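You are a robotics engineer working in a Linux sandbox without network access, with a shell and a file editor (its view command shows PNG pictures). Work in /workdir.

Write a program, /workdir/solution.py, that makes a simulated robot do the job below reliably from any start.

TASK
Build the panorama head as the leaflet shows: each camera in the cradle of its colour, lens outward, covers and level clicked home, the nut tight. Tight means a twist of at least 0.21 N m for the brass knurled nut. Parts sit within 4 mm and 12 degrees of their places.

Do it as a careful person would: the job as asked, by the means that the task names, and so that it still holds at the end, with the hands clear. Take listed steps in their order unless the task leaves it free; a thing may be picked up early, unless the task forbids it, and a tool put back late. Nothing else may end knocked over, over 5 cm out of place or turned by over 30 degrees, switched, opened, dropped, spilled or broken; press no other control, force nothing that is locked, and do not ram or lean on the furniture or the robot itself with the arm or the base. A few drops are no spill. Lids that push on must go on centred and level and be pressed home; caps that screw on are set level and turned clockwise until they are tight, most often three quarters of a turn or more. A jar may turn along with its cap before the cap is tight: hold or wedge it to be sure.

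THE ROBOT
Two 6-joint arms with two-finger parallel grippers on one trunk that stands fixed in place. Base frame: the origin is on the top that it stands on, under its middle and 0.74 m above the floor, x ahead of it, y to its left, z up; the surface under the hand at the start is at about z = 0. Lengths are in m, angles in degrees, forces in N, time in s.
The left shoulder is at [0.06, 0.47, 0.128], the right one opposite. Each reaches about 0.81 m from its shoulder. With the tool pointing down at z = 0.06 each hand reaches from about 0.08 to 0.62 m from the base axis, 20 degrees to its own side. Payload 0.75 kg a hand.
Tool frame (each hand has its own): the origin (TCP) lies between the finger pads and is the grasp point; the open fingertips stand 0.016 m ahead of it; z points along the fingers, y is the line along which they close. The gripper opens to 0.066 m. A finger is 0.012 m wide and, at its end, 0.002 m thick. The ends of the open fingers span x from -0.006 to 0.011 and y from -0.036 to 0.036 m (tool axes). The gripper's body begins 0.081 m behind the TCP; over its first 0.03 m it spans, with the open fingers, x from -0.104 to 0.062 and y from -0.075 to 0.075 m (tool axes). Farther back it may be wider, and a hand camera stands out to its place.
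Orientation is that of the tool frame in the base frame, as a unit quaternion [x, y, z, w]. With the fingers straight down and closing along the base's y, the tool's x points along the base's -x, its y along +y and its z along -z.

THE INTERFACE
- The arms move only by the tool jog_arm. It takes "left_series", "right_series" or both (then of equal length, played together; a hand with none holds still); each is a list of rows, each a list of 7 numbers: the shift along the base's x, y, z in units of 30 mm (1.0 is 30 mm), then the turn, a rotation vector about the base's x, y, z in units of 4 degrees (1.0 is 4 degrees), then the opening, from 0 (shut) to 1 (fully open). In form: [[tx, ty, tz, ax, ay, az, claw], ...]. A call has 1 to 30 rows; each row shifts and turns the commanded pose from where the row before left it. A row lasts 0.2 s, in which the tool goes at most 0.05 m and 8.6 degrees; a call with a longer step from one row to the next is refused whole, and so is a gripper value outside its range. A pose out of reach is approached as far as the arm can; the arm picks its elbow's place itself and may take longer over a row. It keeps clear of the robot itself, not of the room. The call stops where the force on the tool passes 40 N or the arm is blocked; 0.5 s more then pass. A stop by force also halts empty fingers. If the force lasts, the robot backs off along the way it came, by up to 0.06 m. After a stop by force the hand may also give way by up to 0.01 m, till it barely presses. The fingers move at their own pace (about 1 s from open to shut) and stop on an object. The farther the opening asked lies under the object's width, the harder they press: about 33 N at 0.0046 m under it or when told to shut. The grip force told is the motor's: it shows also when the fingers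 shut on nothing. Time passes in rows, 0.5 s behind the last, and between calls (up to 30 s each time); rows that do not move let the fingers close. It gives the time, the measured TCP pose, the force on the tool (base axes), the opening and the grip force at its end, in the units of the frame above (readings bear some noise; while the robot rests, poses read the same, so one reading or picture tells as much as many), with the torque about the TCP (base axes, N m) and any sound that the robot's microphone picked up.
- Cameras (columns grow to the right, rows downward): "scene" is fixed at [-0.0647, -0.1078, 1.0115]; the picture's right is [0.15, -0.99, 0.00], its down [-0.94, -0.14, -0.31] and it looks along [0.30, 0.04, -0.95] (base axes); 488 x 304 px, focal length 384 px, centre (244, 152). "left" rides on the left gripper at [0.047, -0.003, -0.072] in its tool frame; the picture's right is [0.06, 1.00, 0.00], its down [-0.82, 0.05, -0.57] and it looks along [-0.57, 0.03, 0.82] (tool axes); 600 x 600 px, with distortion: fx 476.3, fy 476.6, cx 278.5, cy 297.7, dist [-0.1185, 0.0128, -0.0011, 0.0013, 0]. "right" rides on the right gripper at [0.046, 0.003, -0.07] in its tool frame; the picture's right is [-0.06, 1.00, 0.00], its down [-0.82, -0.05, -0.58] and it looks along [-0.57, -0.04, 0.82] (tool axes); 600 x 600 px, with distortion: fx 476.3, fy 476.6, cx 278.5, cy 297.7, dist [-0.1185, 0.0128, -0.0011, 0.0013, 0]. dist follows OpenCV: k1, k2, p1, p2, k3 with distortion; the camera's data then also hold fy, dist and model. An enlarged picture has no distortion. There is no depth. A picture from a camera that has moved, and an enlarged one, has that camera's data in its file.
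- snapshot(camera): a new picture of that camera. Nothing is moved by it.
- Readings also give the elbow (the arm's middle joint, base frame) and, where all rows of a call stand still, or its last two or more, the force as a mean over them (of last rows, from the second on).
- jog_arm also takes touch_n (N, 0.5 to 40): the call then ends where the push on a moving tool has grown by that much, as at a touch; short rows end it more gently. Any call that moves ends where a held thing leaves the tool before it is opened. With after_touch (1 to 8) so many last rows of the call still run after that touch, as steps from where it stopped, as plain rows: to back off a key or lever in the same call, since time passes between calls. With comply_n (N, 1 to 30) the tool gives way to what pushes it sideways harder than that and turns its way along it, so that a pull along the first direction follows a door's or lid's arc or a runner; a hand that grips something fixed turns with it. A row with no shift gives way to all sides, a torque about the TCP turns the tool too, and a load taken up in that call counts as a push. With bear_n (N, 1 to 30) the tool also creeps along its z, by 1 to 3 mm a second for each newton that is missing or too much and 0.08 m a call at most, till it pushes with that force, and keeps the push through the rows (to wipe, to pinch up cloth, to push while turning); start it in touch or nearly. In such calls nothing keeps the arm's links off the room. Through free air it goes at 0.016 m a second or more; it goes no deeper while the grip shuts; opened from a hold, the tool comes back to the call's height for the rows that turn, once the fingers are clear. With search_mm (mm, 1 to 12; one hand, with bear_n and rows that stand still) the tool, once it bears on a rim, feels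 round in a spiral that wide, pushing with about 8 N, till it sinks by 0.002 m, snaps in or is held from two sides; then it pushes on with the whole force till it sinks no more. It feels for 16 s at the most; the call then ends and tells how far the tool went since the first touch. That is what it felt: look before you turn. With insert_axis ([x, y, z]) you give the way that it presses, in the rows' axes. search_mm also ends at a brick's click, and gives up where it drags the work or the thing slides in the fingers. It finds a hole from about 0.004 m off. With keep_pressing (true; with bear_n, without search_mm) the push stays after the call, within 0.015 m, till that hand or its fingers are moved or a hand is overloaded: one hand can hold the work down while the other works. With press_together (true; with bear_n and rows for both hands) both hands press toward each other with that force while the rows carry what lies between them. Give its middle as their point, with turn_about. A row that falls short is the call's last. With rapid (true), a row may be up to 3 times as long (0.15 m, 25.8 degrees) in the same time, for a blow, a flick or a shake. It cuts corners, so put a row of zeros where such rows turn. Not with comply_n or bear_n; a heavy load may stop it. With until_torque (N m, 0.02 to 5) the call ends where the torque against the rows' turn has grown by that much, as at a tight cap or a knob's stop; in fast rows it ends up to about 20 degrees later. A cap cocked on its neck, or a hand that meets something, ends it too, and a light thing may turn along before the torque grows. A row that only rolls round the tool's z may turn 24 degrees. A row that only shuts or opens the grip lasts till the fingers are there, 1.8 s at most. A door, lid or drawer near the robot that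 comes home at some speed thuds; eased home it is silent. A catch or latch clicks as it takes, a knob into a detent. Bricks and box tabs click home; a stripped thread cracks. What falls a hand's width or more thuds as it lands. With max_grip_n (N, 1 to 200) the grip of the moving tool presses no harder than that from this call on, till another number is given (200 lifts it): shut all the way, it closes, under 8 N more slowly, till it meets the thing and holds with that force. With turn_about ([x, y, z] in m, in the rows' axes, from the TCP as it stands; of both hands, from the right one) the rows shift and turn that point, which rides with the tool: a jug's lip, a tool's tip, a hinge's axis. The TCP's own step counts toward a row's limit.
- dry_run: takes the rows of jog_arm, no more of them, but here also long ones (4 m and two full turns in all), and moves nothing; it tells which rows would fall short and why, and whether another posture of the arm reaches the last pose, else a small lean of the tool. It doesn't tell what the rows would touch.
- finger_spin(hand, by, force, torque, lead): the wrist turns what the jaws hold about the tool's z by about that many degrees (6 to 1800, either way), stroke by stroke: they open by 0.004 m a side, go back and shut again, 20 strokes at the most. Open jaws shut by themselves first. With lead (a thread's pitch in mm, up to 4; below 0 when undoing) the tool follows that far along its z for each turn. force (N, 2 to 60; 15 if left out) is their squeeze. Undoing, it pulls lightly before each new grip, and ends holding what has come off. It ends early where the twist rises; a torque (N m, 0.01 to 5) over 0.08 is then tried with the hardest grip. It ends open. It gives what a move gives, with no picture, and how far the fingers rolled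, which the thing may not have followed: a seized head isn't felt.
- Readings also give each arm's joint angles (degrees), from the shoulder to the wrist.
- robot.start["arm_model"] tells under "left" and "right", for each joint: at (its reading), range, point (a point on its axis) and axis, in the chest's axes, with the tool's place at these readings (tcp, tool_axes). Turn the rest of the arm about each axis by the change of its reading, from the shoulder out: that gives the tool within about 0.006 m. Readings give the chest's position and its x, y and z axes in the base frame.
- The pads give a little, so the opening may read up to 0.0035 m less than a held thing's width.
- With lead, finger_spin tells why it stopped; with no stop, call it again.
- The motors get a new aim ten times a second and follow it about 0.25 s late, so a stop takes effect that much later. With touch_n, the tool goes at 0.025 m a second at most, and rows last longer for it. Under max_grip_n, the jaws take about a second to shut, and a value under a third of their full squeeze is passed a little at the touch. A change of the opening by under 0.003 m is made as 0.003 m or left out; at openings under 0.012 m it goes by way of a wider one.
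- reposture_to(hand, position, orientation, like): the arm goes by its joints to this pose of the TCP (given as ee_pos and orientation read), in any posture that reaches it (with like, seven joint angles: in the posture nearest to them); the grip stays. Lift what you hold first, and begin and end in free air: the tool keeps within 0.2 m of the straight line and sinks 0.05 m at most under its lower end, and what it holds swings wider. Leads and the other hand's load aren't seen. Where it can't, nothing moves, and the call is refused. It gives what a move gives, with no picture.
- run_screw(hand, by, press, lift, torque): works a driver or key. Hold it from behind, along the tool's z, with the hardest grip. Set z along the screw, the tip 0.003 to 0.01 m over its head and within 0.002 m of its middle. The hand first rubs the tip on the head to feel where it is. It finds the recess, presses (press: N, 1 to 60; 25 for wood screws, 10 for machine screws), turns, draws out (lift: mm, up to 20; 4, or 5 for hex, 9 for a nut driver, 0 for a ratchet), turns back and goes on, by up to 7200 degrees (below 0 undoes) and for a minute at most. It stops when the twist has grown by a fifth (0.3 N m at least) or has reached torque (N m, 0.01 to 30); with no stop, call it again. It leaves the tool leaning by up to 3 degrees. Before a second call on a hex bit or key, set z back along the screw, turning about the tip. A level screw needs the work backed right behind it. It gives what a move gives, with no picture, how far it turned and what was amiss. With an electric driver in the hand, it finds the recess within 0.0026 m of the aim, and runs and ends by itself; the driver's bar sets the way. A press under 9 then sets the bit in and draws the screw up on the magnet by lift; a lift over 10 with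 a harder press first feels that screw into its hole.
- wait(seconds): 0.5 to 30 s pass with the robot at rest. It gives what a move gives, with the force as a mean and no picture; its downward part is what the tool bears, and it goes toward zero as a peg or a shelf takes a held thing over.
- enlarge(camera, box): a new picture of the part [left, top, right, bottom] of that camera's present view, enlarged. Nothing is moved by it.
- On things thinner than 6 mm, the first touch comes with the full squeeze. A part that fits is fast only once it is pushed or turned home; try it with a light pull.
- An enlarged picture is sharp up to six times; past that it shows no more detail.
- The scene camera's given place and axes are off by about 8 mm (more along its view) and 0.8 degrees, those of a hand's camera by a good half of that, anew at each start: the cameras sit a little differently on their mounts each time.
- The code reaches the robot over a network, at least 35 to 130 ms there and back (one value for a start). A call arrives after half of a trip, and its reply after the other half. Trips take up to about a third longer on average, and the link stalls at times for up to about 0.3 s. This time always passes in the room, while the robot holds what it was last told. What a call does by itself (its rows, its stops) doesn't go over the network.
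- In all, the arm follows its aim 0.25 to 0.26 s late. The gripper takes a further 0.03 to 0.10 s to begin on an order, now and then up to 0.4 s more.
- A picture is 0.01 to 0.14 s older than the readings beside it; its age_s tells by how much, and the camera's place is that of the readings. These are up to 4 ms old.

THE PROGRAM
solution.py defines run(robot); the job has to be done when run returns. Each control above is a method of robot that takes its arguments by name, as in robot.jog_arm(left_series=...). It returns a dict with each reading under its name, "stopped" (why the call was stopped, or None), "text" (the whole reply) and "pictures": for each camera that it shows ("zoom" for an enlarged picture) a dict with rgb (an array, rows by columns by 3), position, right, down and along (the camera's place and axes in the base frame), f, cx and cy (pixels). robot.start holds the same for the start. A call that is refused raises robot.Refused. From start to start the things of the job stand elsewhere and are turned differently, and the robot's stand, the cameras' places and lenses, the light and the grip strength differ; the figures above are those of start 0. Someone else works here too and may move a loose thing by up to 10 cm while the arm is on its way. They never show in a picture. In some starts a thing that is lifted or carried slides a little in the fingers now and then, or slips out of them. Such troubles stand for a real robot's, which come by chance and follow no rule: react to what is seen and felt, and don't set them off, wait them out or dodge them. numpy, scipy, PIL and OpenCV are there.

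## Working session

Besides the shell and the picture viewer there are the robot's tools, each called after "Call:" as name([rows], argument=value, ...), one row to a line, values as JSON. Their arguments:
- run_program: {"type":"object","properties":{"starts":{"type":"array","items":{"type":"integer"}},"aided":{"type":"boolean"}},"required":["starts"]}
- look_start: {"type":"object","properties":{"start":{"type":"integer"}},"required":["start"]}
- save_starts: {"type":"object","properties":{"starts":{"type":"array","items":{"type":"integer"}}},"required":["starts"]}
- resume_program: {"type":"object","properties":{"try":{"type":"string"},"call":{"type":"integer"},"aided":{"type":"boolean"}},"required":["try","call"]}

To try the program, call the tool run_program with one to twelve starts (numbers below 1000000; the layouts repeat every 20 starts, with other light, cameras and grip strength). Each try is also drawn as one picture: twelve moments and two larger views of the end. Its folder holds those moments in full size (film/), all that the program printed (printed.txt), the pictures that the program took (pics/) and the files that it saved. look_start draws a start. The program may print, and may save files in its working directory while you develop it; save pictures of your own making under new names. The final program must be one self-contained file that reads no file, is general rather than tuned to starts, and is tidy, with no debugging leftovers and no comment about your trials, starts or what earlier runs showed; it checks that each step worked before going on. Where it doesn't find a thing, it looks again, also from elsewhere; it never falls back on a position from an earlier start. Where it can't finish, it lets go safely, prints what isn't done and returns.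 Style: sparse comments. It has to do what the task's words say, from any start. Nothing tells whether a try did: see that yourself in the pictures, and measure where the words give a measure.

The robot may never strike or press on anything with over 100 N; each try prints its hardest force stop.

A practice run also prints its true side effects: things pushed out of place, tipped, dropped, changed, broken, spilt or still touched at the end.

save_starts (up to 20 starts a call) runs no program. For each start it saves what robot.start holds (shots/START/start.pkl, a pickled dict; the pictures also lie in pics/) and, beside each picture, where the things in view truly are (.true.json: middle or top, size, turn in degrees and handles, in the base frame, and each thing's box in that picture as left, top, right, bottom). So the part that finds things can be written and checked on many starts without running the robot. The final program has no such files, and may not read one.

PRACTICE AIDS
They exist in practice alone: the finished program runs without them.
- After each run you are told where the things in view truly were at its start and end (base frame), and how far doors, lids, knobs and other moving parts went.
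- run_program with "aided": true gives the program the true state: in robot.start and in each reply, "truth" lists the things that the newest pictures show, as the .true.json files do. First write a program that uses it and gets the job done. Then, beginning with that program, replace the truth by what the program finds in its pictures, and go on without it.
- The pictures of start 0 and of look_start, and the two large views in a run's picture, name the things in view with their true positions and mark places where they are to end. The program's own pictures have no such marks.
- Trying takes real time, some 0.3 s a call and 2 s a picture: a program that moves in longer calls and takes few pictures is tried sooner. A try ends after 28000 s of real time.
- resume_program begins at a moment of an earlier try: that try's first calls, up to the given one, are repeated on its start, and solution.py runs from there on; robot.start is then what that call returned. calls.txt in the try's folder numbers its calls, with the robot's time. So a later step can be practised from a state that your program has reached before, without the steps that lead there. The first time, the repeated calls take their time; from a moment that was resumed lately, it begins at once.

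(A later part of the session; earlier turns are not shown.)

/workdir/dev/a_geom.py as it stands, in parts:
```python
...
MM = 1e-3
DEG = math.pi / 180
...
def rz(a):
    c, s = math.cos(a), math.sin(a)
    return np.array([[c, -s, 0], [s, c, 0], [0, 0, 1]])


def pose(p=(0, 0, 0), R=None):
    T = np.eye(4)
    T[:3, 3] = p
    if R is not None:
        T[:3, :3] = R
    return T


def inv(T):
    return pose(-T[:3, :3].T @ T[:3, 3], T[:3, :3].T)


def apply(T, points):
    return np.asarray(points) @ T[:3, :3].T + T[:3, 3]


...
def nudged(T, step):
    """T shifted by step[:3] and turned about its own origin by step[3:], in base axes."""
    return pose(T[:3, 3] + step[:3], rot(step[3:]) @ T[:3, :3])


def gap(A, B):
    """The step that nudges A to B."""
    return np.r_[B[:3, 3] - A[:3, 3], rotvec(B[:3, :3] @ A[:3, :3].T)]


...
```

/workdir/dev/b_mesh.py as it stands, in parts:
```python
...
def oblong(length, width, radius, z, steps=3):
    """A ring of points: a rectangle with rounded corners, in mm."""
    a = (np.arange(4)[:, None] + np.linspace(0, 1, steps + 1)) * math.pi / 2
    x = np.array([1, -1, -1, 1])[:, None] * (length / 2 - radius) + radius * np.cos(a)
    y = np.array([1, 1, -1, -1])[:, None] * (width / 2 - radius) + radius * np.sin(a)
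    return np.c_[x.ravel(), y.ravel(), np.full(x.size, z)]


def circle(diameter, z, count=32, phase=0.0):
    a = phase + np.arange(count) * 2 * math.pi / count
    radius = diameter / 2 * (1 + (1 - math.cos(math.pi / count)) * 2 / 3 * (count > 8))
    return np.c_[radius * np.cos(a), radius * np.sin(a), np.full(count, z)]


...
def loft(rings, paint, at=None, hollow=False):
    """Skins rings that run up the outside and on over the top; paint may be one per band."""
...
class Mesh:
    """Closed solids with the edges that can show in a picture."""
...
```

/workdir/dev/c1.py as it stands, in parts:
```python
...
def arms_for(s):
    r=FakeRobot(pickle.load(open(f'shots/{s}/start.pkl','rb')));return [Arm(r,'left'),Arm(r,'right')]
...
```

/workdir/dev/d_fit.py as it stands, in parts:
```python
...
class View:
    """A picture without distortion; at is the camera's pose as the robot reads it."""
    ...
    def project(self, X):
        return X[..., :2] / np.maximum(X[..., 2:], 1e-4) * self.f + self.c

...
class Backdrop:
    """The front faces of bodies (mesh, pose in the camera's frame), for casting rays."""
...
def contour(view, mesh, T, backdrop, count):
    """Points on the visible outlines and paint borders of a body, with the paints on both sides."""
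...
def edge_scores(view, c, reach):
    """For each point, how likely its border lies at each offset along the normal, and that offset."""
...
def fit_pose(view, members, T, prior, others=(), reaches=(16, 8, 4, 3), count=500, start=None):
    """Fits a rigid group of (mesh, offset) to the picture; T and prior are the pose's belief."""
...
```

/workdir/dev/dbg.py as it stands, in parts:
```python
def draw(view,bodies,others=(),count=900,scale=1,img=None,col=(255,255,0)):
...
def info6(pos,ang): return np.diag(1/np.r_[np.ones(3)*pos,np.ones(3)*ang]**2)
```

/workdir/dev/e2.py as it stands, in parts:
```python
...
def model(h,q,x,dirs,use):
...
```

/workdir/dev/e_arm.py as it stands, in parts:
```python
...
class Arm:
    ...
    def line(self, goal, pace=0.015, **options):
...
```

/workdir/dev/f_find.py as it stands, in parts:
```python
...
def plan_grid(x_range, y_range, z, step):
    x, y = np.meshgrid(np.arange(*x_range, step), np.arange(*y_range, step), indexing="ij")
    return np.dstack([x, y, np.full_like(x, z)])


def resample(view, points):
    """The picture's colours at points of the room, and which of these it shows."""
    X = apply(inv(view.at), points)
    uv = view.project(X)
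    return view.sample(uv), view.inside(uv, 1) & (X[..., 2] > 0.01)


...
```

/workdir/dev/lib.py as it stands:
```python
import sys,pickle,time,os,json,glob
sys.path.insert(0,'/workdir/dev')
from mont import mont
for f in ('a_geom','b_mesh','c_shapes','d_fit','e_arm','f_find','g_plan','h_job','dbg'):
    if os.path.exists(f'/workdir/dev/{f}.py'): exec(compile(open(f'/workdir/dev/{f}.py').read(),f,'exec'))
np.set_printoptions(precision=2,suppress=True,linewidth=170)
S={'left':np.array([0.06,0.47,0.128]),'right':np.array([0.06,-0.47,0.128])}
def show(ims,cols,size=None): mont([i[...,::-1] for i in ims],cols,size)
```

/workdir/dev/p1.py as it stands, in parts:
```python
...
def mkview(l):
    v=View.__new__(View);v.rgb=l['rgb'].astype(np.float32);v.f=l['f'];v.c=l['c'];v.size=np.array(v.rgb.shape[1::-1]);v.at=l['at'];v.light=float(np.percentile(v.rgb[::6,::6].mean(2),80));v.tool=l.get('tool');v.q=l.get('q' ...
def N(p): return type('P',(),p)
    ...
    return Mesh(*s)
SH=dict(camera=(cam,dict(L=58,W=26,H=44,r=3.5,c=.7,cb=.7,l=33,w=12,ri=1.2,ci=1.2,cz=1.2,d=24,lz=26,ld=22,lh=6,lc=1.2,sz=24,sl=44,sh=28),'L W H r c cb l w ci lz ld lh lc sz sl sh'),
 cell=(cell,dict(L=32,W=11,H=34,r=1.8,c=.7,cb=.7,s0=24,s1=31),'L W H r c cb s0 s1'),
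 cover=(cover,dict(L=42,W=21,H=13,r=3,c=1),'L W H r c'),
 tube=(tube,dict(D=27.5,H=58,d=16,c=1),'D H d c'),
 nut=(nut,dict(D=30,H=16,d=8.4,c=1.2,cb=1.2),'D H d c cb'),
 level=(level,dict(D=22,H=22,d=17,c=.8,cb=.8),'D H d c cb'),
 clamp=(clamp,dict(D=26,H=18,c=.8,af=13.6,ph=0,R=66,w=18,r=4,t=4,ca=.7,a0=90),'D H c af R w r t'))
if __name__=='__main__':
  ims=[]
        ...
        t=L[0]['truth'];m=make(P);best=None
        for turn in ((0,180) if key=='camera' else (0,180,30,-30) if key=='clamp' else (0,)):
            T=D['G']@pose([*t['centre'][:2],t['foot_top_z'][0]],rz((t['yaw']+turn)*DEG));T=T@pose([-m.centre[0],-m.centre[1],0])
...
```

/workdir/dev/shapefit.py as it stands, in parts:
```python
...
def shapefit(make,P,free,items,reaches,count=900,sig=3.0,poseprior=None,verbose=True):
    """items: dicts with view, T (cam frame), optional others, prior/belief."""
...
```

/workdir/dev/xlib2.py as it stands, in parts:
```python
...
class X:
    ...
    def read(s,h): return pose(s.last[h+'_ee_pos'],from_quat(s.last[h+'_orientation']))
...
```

```bash
cd /workdir; sed -i "s/D=26,H=18,c=.8,af=13.6,ph=0,R=66,w=18,r=4,t=4,ca=.7,a0=90),'D H c af R w r t'/D=28,H=18,c=.5,af=13.8,ph=0,R=63,w=22,r=4,t=6,ca=.7,a0=-90),'D H c af R w r t ca'/; s/(0,180,30,-30) if/(0,) if/; s/sz=24,sl=44,sh=28/sz=26,sl=46,sh=27/" dev/p1.py; python dev/p1.py clamp; cat > dev/v2.py <<'E'
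from p1 import *
ims=[]
for run in ('009_start0','009_start14'):
    D=pickle.load(open(f'runs/{run}/log.pkl','rb'))
    L=[l for l in D['log'] if 'nut' in l['what']];L.sort(key=lambda l:-l['at'][2,2]);ims+=[l['rgb'] for l in L[:1]]
L=[l for l in D['log'] if 'level' in l['what']];ims+=[l['rgb'] for l in L[:4]]
a=cv2.imread('pics/a.png')[...,::-1];show([a[:600,:600],a[:600,600:1200],a[600:,:600]]+ims,3,500)
E
python dev/v2.py
```

```text
clamp 009_start0 turn 0 found [0.75 0.8  0.78 0.76 0.78 0.64 0.56]
clamp 009_start14 turn 0 found [0.69 0.79 0.67 0.77 0.81 0.82 0.8 ]

D=30.42(0.23) H=17.81(0.09) c=0.20(0.12) af=13.86(0.22) R=63.11(0.07) w=21.86(0.05) r=4.77(0.13) t=5.63(0.17) ca=0.41(0.20)
   scatter [0.51 0.47 0.26 0.14 0.14 0.03] z 1.3301063036915417
   scatter [0.28 0.54 0.29 0.07 0.05 0.04] z 1.5519485155350565

D=30.13(0.24) H=17.72(0.09) c=0.08(0.13) af=13.94(0.22) R=63.03(0.07) w=21.85(0.05) r=4.79(0.13) t=5.61(0.16) ca=0.46(0.19)
   found [0.71 0.86 0.81 0.83 0.8  0.65 0.62 0.8  0.85 0.8  0.73 0.76 0.88 0.85]Traceback (most recent call last):
  File "/workdir/dev/v2.py", line 7, in <module>
    a=cv2.imread('pics/a.png')[...,::-1];show([a[:600,:600],a[:600,600:1200],a[600:,:600]]+ims,3,500)
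                                         ~~~~^^^^^^^^^^^^^^^^^^^^^^^^^^^^^^^^^^^^^^^^^^^^^^^^^^^^^^^^
  File "/workdir/dev/lib.py", line 8, in show
    def show(ims,cols,size=None): mont([i[...,::-1] for i in ims],cols,size)
                                  ~~~~^^^^^^^^^^^^^^^^^^^^^^^^^^^^^^^^^^^^^^
  File "/workdir/dev/mont.py", line 4, in mont
    if size: ims=[cv2.resize(i,(size,int(size*i.shape[0]/i.shape[1])),interpolation=cv2.INTER_AREA if size<i.shape[1] else cv2.INTER_CUBIC) for i in ims]
                  ~~~~~~~~~~^^^^^^^^^^^^^^^^^^^^^^^^^^^^^^^^^^^^^^^^^^^^^^^^^^^^^^^^^^^^^^^^^^^^^^^^^^^^^^^^^^^^^^^^^^^^^^^^^^^^^^^^^^^^^^^
cv2.error: OpenCV(4.12.0) /io/opencv/modules/imgproc/src/resize.cpp:4208: error: (-215:Assertion failed) !ssize.empty() in function 'resize'
```

View /workdir/pics/a.png

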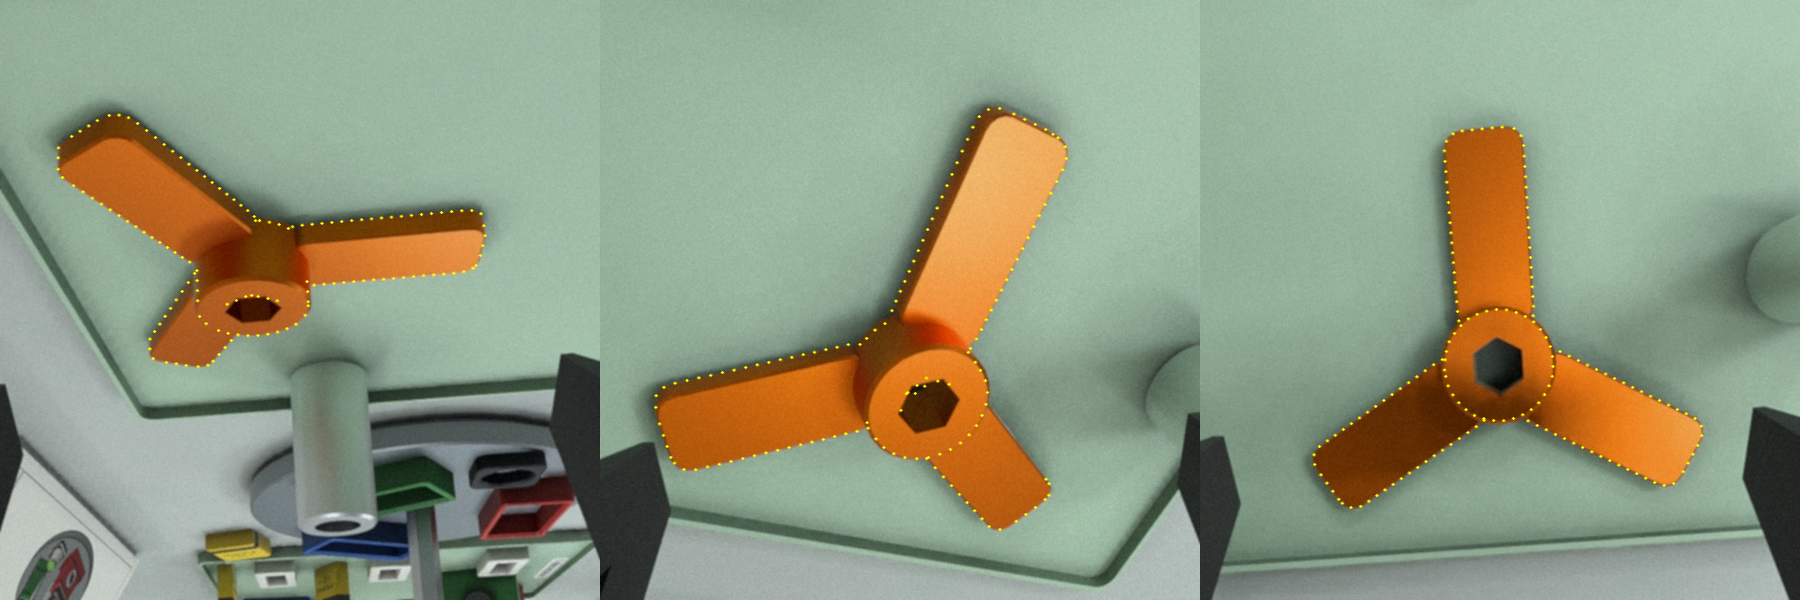

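```bash
cd /workdir; sed -i "s/af=13.8,ph=0/af=13.8,ph=30/" dev/p1.py; python dev/p1.py clamp | tail -2; sed -i 's/^a=cv2.imread.*/show(ims,3,450)/' dev/v2.py; python dev/v2.py
```

```text
D=29.96(0.09) H=17.74(0.10) c=0.03(0.15) af=13.57(0.12) R=63.03(0.07) w=21.85(0.05) r=4.79(0.13) t=5.63(0.16) ca=0.47(0.19)
   found [0.75 0.88 0.86 0.86 0.83 0.67 0.65 0.85 0.87 0.82 0.78 0.8  0.89 0.88]
```

View /workdir/pics/a.png

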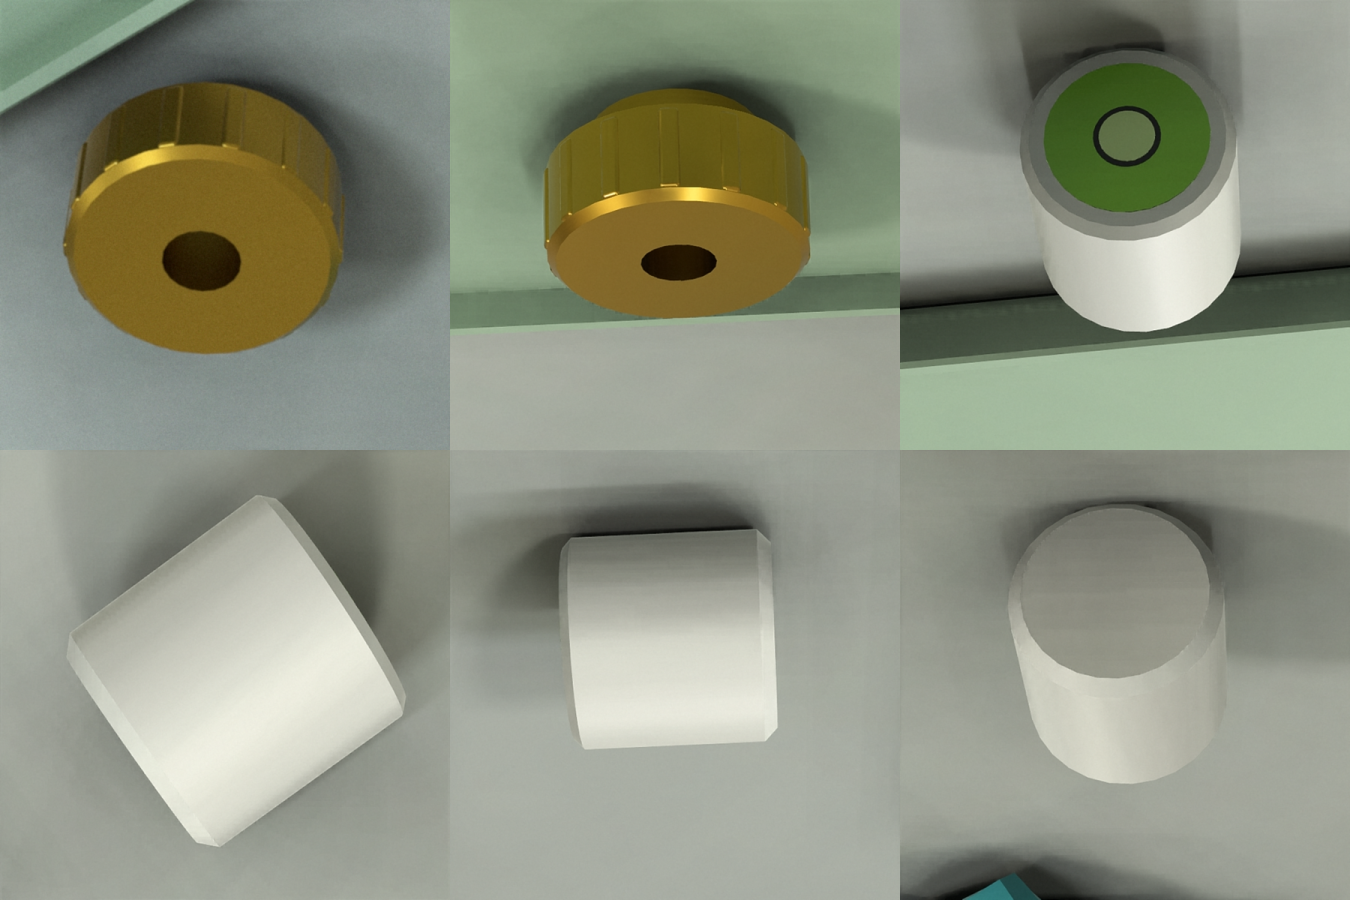

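```bash
cd /workdir; cat > dev/p2.py <<'E'
from p1 import *
import p1
def nut2(p):
    p=N(p)
    return Mesh(loft([circle(p.Dc,0),circle(p.Dc,p.hc),circle(p.D-2*p.cb,p.hc),circle(p.D,p.hc+p.cb),circle(p.D,p.H-p.c),circle(p.D-2*p.c,p.H),circle(p.d,p.H),circle(p.d,0)],'brass',None,True))
s=open('dev/p1.py').read();s=s[s.index("if __name__"):].replace("if __name__=='__main__':","if 1:")
SH['nut']=(nut2,dict(D=30,H=16,d=8.6,c=1.1,cb=1,Dc=20,hc=5),'D d c Dc hc')
sys.argv=['','nut'];exec(s)
# trays in plan view
ims=[]
D=pickle.load(open('runs/009_start0/log.pkl','rb'))
for name in ('camera tray','parts tray'):
    L=[l for l in D['log'] if name in l['what']];L.sort(key=lambda l:l['at'][2,2]);t=L[0]['truth'];T=D['G']@pose([*t['centre'][:2],-0.0023],rz(t['yaw']*DEG))
    for l in L[:2]:
        g=apply(T,plan_grid((-.125,.125),(-.15,.15),0.014 if 'camera' in name else .009,.0005));rgb,ok=resample(mkview(l),g);im=(rgb*ok[...,None]).astype(np.uint8).copy()
        for k in range(-120,121,20): cv2.line(im,(0,250+2*k),(8 if k else 20,250+2*k),(255,0,0))
        for k in range(-140,141,20): cv2.line(im,(300+2*k,0),(300+2*k,8 if k else 20),(255,0,0))
        ims.append(im)
show(ims,2)
E
python dev/p2.py
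```

```text
nut 009_start0 turn 0 found [0.8  0.85 0.9  0.81 0.8  0.74 0.78]
nut 009_start14 turn 0 found [0.86 0.74 0.77 0.88 0.73 0.71 0.86]

D=29.90(0.03) d=8.59(0.05) c=1.22(0.05) Dc=19.91(0.12) hc=4.11(0.04)
   scatter [0.74 0.66 0.31 0.07 0.04 0.01] z -0.6404863161965091
   scatter [0.5  0.62 0.3  0.12 0.08 0.02] z 2.730986279288555

D=29.91(0.03) d=8.57(0.04) c=1.14(0.05) Dc=19.97(0.11) hc=4.06(0.04)
   found [0.91 0.85 0.93 0.91 0.93 0.83 0.88 0.95 1.   0.72 0.96 0.97 0.98 0.94]Traceback (most recent call last):
  File "/workdir/dev/p2.py", line 13, in <module>
    L=[l for l in D['log'] if name in l['what']];L.sort(key=lambda l:l['at'][2,2]);t=L[0]['truth'];T=D['G']@pose([*t['centre'][:2],-0.0023],rz(t['yaw']*DEG))
                                                                                     ~^^^
IndexError: list index out of range
```

View /workdir/pics/a.png

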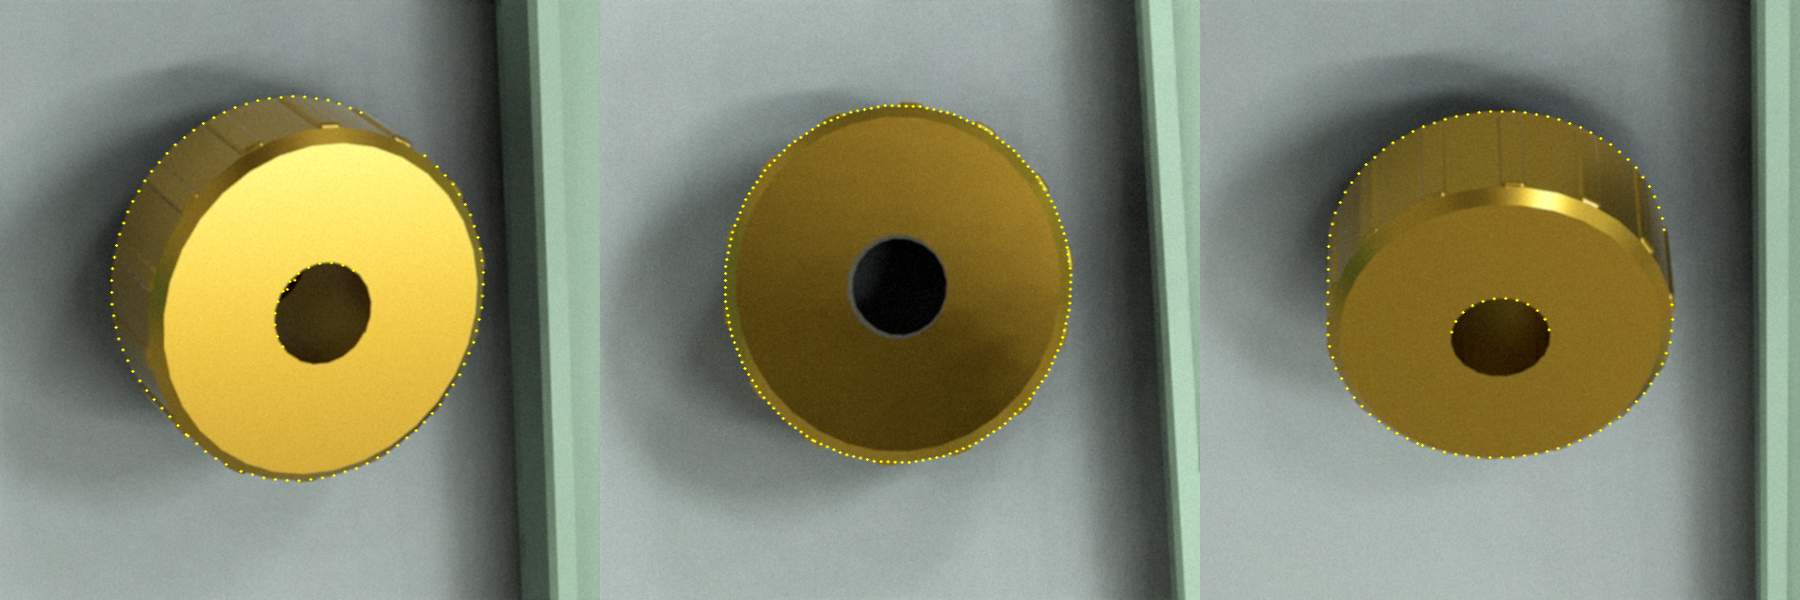

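```bash
cd /workdir; cat > dev/p3.py <<'E'
from p1 import *
ims=[]
for run in ('009_start0','009_start14'):
    D=pickle.load(open(f'runs/{run}/log.pkl','rb'))
    L=[l for l in D['log'] if 'tray' in l['what']];L.sort(key=lambda l:l['at'][2,2]);t=L[0]['truth'];print(t);T=D['G']@pose([*t['centre'][:2],-0.0023],rz(t['yaw']*DEG))
    for l in L[:2]:
        g=apply(T,plan_grid((-.125,.125),(-.15,.15),0.014,.0005));rgb,ok=resample(mkview(l),g);im=(rgb*ok[...,None]).astype(np.uint8).copy()
        for k in range(-120,121,20): cv2.line(im,(0,250+2*k),(8 if k else 20,250+2*k),(255,0,0))
        for k in range(-140,141,20): cv2.line(im,(300+2*k,0),(300+2*k,8 if k else 20),(255,0,0))
        ims.append(im)
show(ims,2)
E
python dev/p3.py
```

```text
{'name': 'green camera tray', 'centre': [0.318, 0.185, 0.007], 'size': [0.21, 0.27, 0.014], 'yaw': -90.0, 'tilt': 0, 'foot_top_z': [0.0, 0.014]}
{'name': 'green camera tray', 'centre': [0.358, 0.2, 0.007], 'size': [0.21, 0.27, 0.014], 'yaw': -89.0, 'tilt': 0, 'foot_top_z': [0.0, 0.014]}
```

View /workdir/pics/a.png

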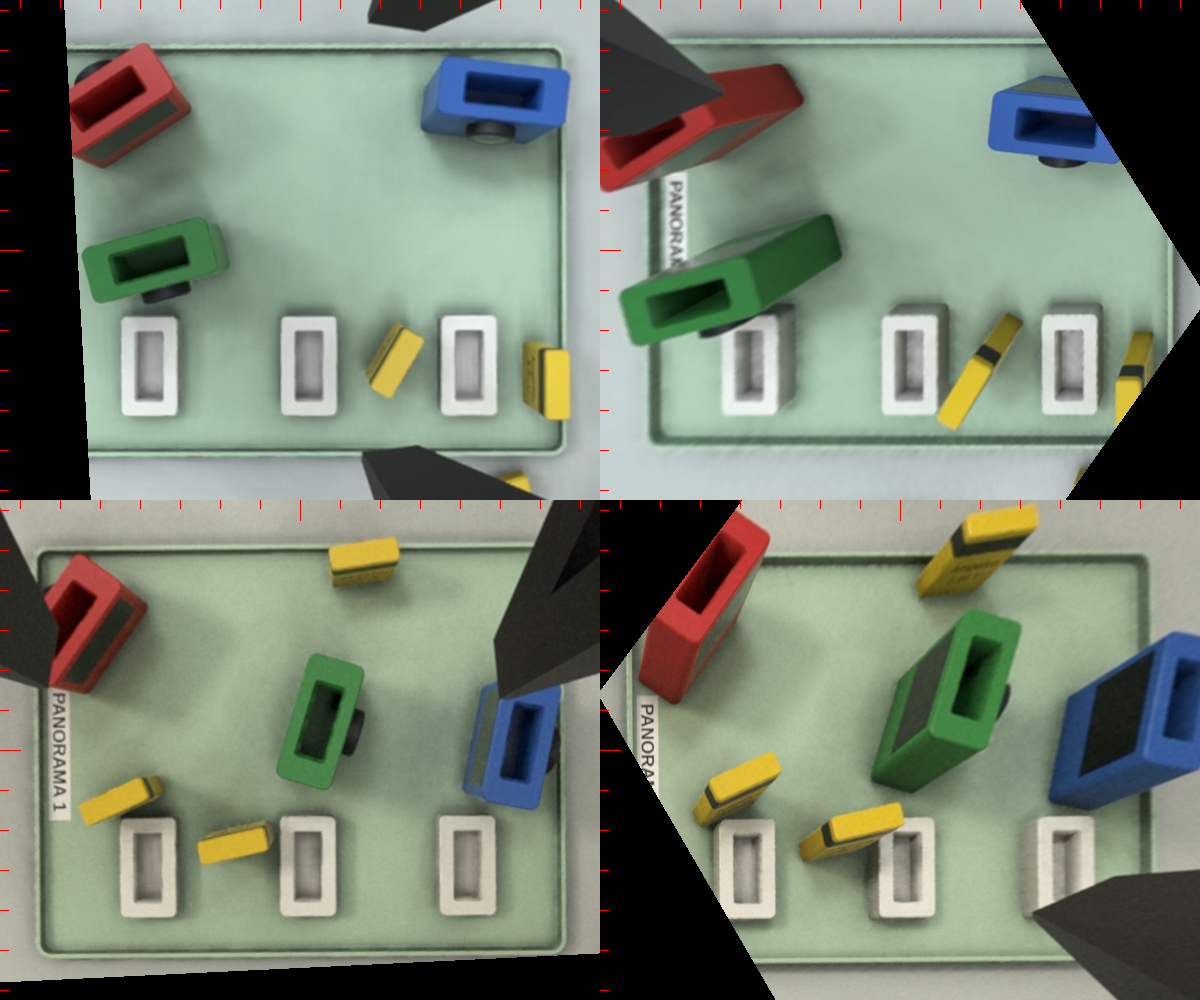

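```bash
cd /workdir; cat > dev/p4.py <<'E'
from p1 import *
def tray(p):
    p=N(p)
    s=[loft([oblong(p.L,p.W,p.r,0),oblong(p.L,p.W,p.r,9),oblong(p.L-2*p.t,p.W-2*p.t,p.r-p.t,9),oblong(p.L-2*p.t,p.W-2*p.t,p.r-p.t,4)],'tray')]
    for k in range(3):
        s.append(loft([oblong(p.l,p.w,2.5,0),oblong(p.l,p.w,2.5,p.h),oblong(p.li,p.wi,1.5,p.h),oblong(p.li,p.wi,1.5,0.2)],'white',pose([p.hx*MM,(p.hy+(k-1)*p.d)*MM,4*MM])))
    return Mesh(*s)
P=dict(L=205,W=265,r=8,t=2.5,l=49,w=28,li=35,wi=14,h=10,hx=58,hy=4,d=80);items=[]
for run in ('009_start0','009_start14'):
    D=pickle.load(open(f'runs/{run}/log.pkl','rb'))
    for l in [l for l in D['log'] if 'tray' in l['what']]:
        t=l['truth'];T=D['G']@pose([*t['centre'][:2],-0.0023],rz(t['yaw']*DEG));v=mkview(l)
        items.append(dict(view=v,T=inv(v.at)@T,belief=inv(v.at)@T,prior=info6(.001,.4*DEG)))
P=shapefit(tray,P,'L W r t l w li wi h hx hy d'.split(),items,(6,4,3,2),count=1500)
L=pickle.load(open('runs/006_start10/log.pkl','rb'));print([(l['cam'],l.get('tag')) for l in L],L[0].keys())
show([draw(items[0]['view'],[(tray(P),items[0]['T'])])]+[l['pic']['rgb'] for l in (L[0],L[3])]+[l['pic']['rgb'] for l in L[-4:-1]],3,560)
E
python dev/p4.py
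```

```text
6 found 0.39; 4 found 0.41; 3 found 0.41; 2 found 0.40; 
L=204.08(0.42) W=260.29(0.56) r=7.89(1.77) t=0.86(0.25) l=48.55(0.23) w=27.71(0.17) li=36.05(0.37) wi=14.19(0.25) h=10.20(0.25) hx=58.04(0.21) hy=3.85(0.21) d=79.95(0.15)
[('left', 'finger'), ('left', 'finger'), ('left', 'finger'), ('left', 'finger'), ('right', 'finger'), ('right', 'finger'), ('right', 'finger'), ('right', 'finger'), ('left', 'other'), ('left', 'other'), ('left', 'other'), ('left', 'other')] dict_keys(['tag', 'cam', 'box', 'pic', 'cmd', 'state', 'truth'])
```

View /workdir/pics/a.png

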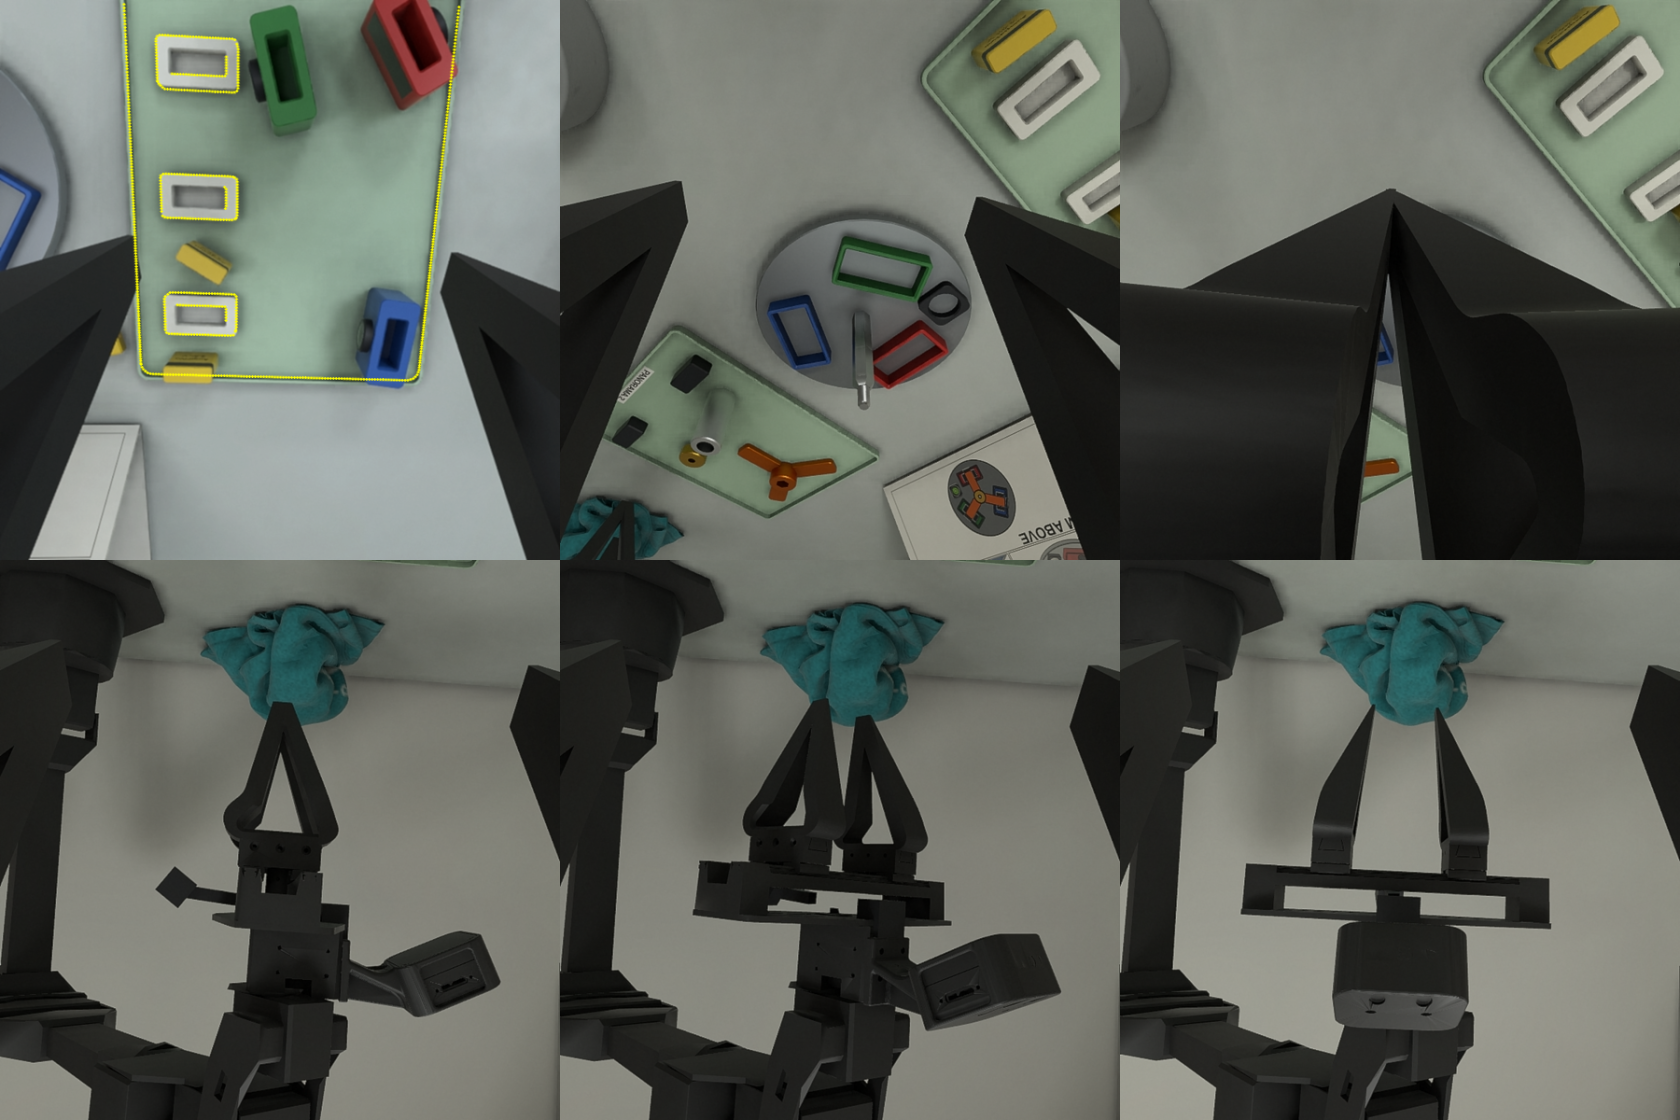

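```bash
cd /workdir; cat > dev/p5.py <<'E'
from p1 import *
from c1 import arms_for
def finger(p,side,op):
    # ring: x0,x1,inner y,outer y,z
    def ring(x0,x1,yi,yo,z):
        r=np.array([[x1,yi,z],[x1,yo,z],[x0,yo,z],[x0,yi,z]],float);r[:,1]+=op/2
        if side<0: r[:,1]*=-1;r=r[::-1]
        return r
    return loft([ring(p.a3,p.b3,p.i3,p.o3,-62),ring(p.a2,p.b2,p.i2,p.o2,-42),ring(p.a1,p.b1,p.i1,p.o1,p.z1)],'finger')
P=dict(a1=-6,b1=6,i1=0,o1=2,z1=16,a2=-23,b2=23,i2=3,o2=20,a3=-27,b3=27,i3=4,o3=22)
def make(p,op=66): p=N(p);return Mesh(finger(p,1,op),finger(p,-1,op))
items=[]
for run in ('009_start0','009_start14'):
    D=pickle.load(open(f'runs/{run}/log.pkl','rb'))
    for k,arm in enumerate(('left','right')):
        L=[l for l in D['log'] if l['what']=='head' and l['arm']==arm];T=inv(D['mounts'][k]);print(D['values'][k][15:18]/MM)
        for l in L[:2]: items.append(dict(view=mkview(l),T=T,belief=T,prior=info6(.0005,.15*DEG)))
P=shapefit(make,P,'a1 b1 i1 o1 z1 a2 b2 i2 o2'.split(),items,(24,16,10,6,4,3),count=500,sig=4)
for i in items[::2]:
    f=fit_pose(i['view'],[(make(P),np.eye(4))],i['belief'],info6(.003,.1*DEG));print(f.found,gap(inv(i['belief']),inv(f.T))/[MM,MM,MM,DEG,DEG,DEG])
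ims=[draw(i['view'],[(make(P),i['T'])],count=300) for i in items[::4]]
L=pickle.load(open('runs/006_start10/log.pkl','rb'));arms=arms_for(10);T=None
for l in L[:4]:
    v=View(l['pic']);op=l['state']['left_opening']*1000
    if T is None: T=fit_pose(v,[(make(P),np.eye(4))],inv(arms[0].model.drawn_mount),info6(.005,.5*DEG),reaches=(40,24,12,6,3)).T
    ims.append(draw(v,[(make(P,op),T)],count=300));print(op)
show(ims,3,520)
E
python dev/p5.py
```

```text
[3.21 0.82 1.37]
[  8.36  -1.16 -10.37]
[-0.12 -1.75  3.13]
[-1.14  7.09 -3.14]
24 found 0.86; 16 found 0.93; 10 found 0.93; 6 found 0.93; 4 found 0.93; 3 found 0.93; 
a1=-3.36(0.80) b1=7.09(0.66) i1=1.19(0.51) o1=2.48(0.72) z1=19.54(1.37) a2=-24.35(1.14) b2=21.10(0.74) i2=6.69(0.56) o2=24.00(2.20)
0.9901960784313726 [ 0.89 -0.38 -0.67 -0.03  0.02 -0.01]
0.864 [-0.28  0.72  0.53  0.06  0.02 -0.04]
0.9965870307167235 [ 0.12  0.32 -0.39 -0.02 -0.01  0.06]
0.8927536231884058 [-0.75  0.12  0.76  0.07 -0.04 -0.1 ]
65.9
40.0
20.0
0.0
```

View /workdir/pics/a.png

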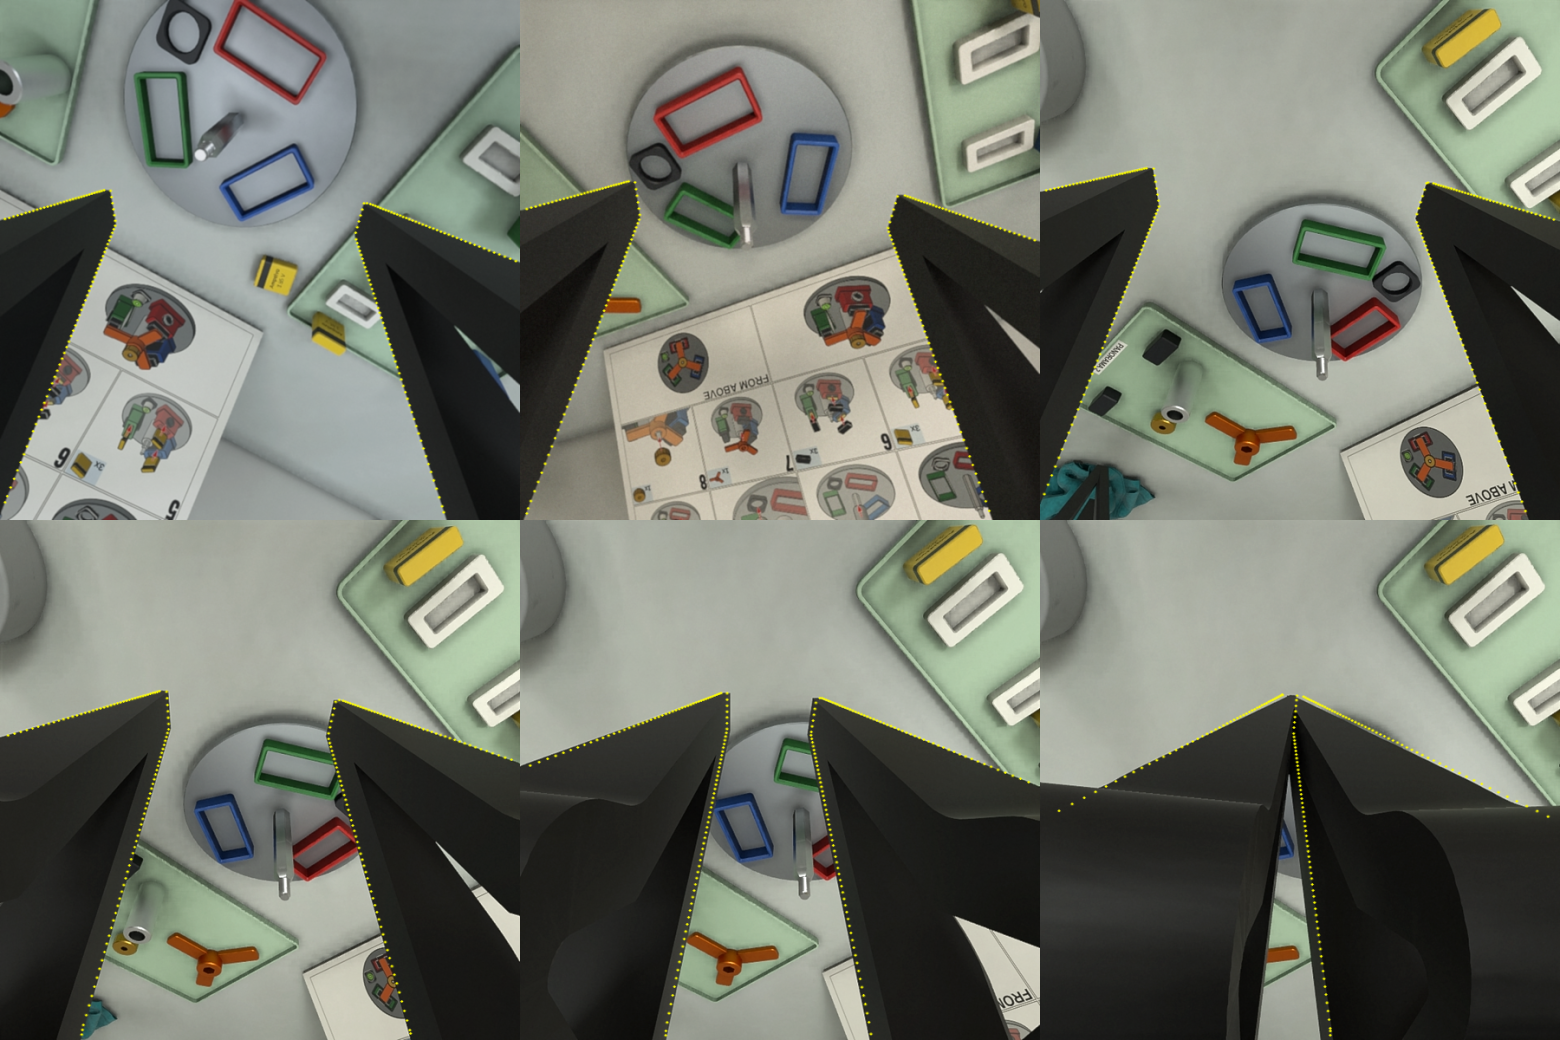

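```bash
cd /workdir; cat > dev/p6.py <<'E'
from p1 import *
from c1 import arms_for
from scipy.optimize import least_squares
exec(open('dev/p5.py').read().split('items=[]')[0].split('from c1 import arms_for')[1])
obs=[];Ts=[];sig=[]
for run in ('009_start0','009_start14'):
    D=pickle.load(open(f'runs/{run}/log.pkl','rb'))
    for k,arm in enumerate(('left','right')):
        L=[l for l in D['log'] if l['what']=='head' and l['arm']==arm];Ts.append(inv(D['mounts'][k]));sig.append((.0006,.1*DEG))
        obs+=[(mkview(l),66,len(Ts)-1) for l in L[:2]]
L=pickle.load(open('runs/006_start10/log.pkl','rb'));arms=arms_for(10)
P.update(a1=-3.4,b1=7.1,i1=1,o1=2.5,z1=18,a2=-24,b2=21,i2=6,o2=24)
for k,arm in enumerate(('left','right')):
    Ts.append(fit_pose(View(L[4*k]['pic']),[(make(P),np.eye(4))],inv(arms[k].model.drawn_mount),info6(.005,.5*DEG),reaches=(40,24,12,6,3)).T);sig.append((.004,.4*DEG))
    obs+=[(View(l['pic']),l['state'][arm+'_opening']*1000,len(Ts)-1) for l in L[4*k:4*k+3]]
free='a1 b1 i1 o1 z1 a2 b2 i2 o2'.split();x=np.r_[[P[k] for k in free],np.zeros(6*len(Ts))];x0=x.copy()
def unpack(x): return dict(P,**dict(zip(free,x))),[nudged(T,x[len(free)+6*i:][:6]*[MM,MM,MM,DEG,DEG,DEG]) for i,T in enumerate(Ts)]
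for reach in (14,8,5,3):
    Q,TT=unpack(x);M=[]
    for v,op,i in obs:
        m=make(Q,op);c=contour(v,m,TT[i],Backdrop([(m,TT[i])]),200);sc,off=edge_scores(v,c,reach);b=(sc/(1+(off/reach*2)**2)).argmax(1);r=np.arange(len(b));ok=sc[r,b]>.2
        M.append((m.edges[c.edge[ok]],c.share[ok],(c.uv+c.normal*off[r,b][:,None])[ok],c.normal[ok]))
    def res(x):
        Q,TT=unpack(x);out=[(x-x0)[:len(free)]/5]+[x[len(free)+6*i:][:6]/np.repeat([s[0]/MM,s[1]/DEG],3) for i,s in enumerate(sig)]
        for (v,op,i),(e,s,uv,n) in zip(obs,M):
            V=make(Q,op).verts;X=apply(TT[i],V[e[:,0]]*(1-s[:,None])+V[e[:,1]]*s[:,None]);out.append(((v.project(X)-uv)*n).sum(1)/2)
        return np.concatenate(out)
    r=least_squares(res,x,loss='soft_l1',max_nfev=8);x=r.x;print(np.median(abs(r.fun))*2,dict(zip(free,x.round(1).tolist())))
print(x[len(free):].reshape(-1,6))
E
python dev/p6.py
```

```text
0.1725040570242713 {'a1': -2.6, 'b1': 7.3, 'i1': -0.1, 'o1': 1.7, 'z1': 17.2, 'a2': -24.1, 'b2': 19.6, 'i2': 5.9, 'o2': 26.5}
0.11657581069266743 {'a1': -3.2, 'b1': 6.8, 'i1': -0.1, 'o1': 1.5, 'z1': 18.2, 'a2': -25.2, 'b2': 18.5, 'i2': 6.0, 'o2': 28.4}
0.11759504117046969 {'a1': -3.1, 'b1': 6.9, 'i1': -0.1, 'o1': 1.7, 'z1': 18.1, 'a2': -25.1, 'b2': 18.7, 'i2': 6.0, 'o2': 28.3}
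0.1115759346352419 {'a1': -3.1, 'b1': 6.9, 'i1': -0.1, 'o1': 1.5, 'z1': 18.1, 'a2': -25.1, 'b2': 18.6, 'i2': 6.0, 'o2': 28.5}
[[ 0.31  0.17 -1.67 -0.02 -0.05 -0.03]
 [-0.7   0.05 -3.77 -0.08  0.03  0.15]
 [-0.41 -0.36 -2.26 -0.01  0.02 -0.15]
 [ 0.15 -0.36 -3.85 -0.   -0.01  0.24]
 [-0.09  0.27 -2.51  0.45 -0.08 -0.08]
 [-0.11  0.2  -2.45  0.32  0.11 -0.02]]
```

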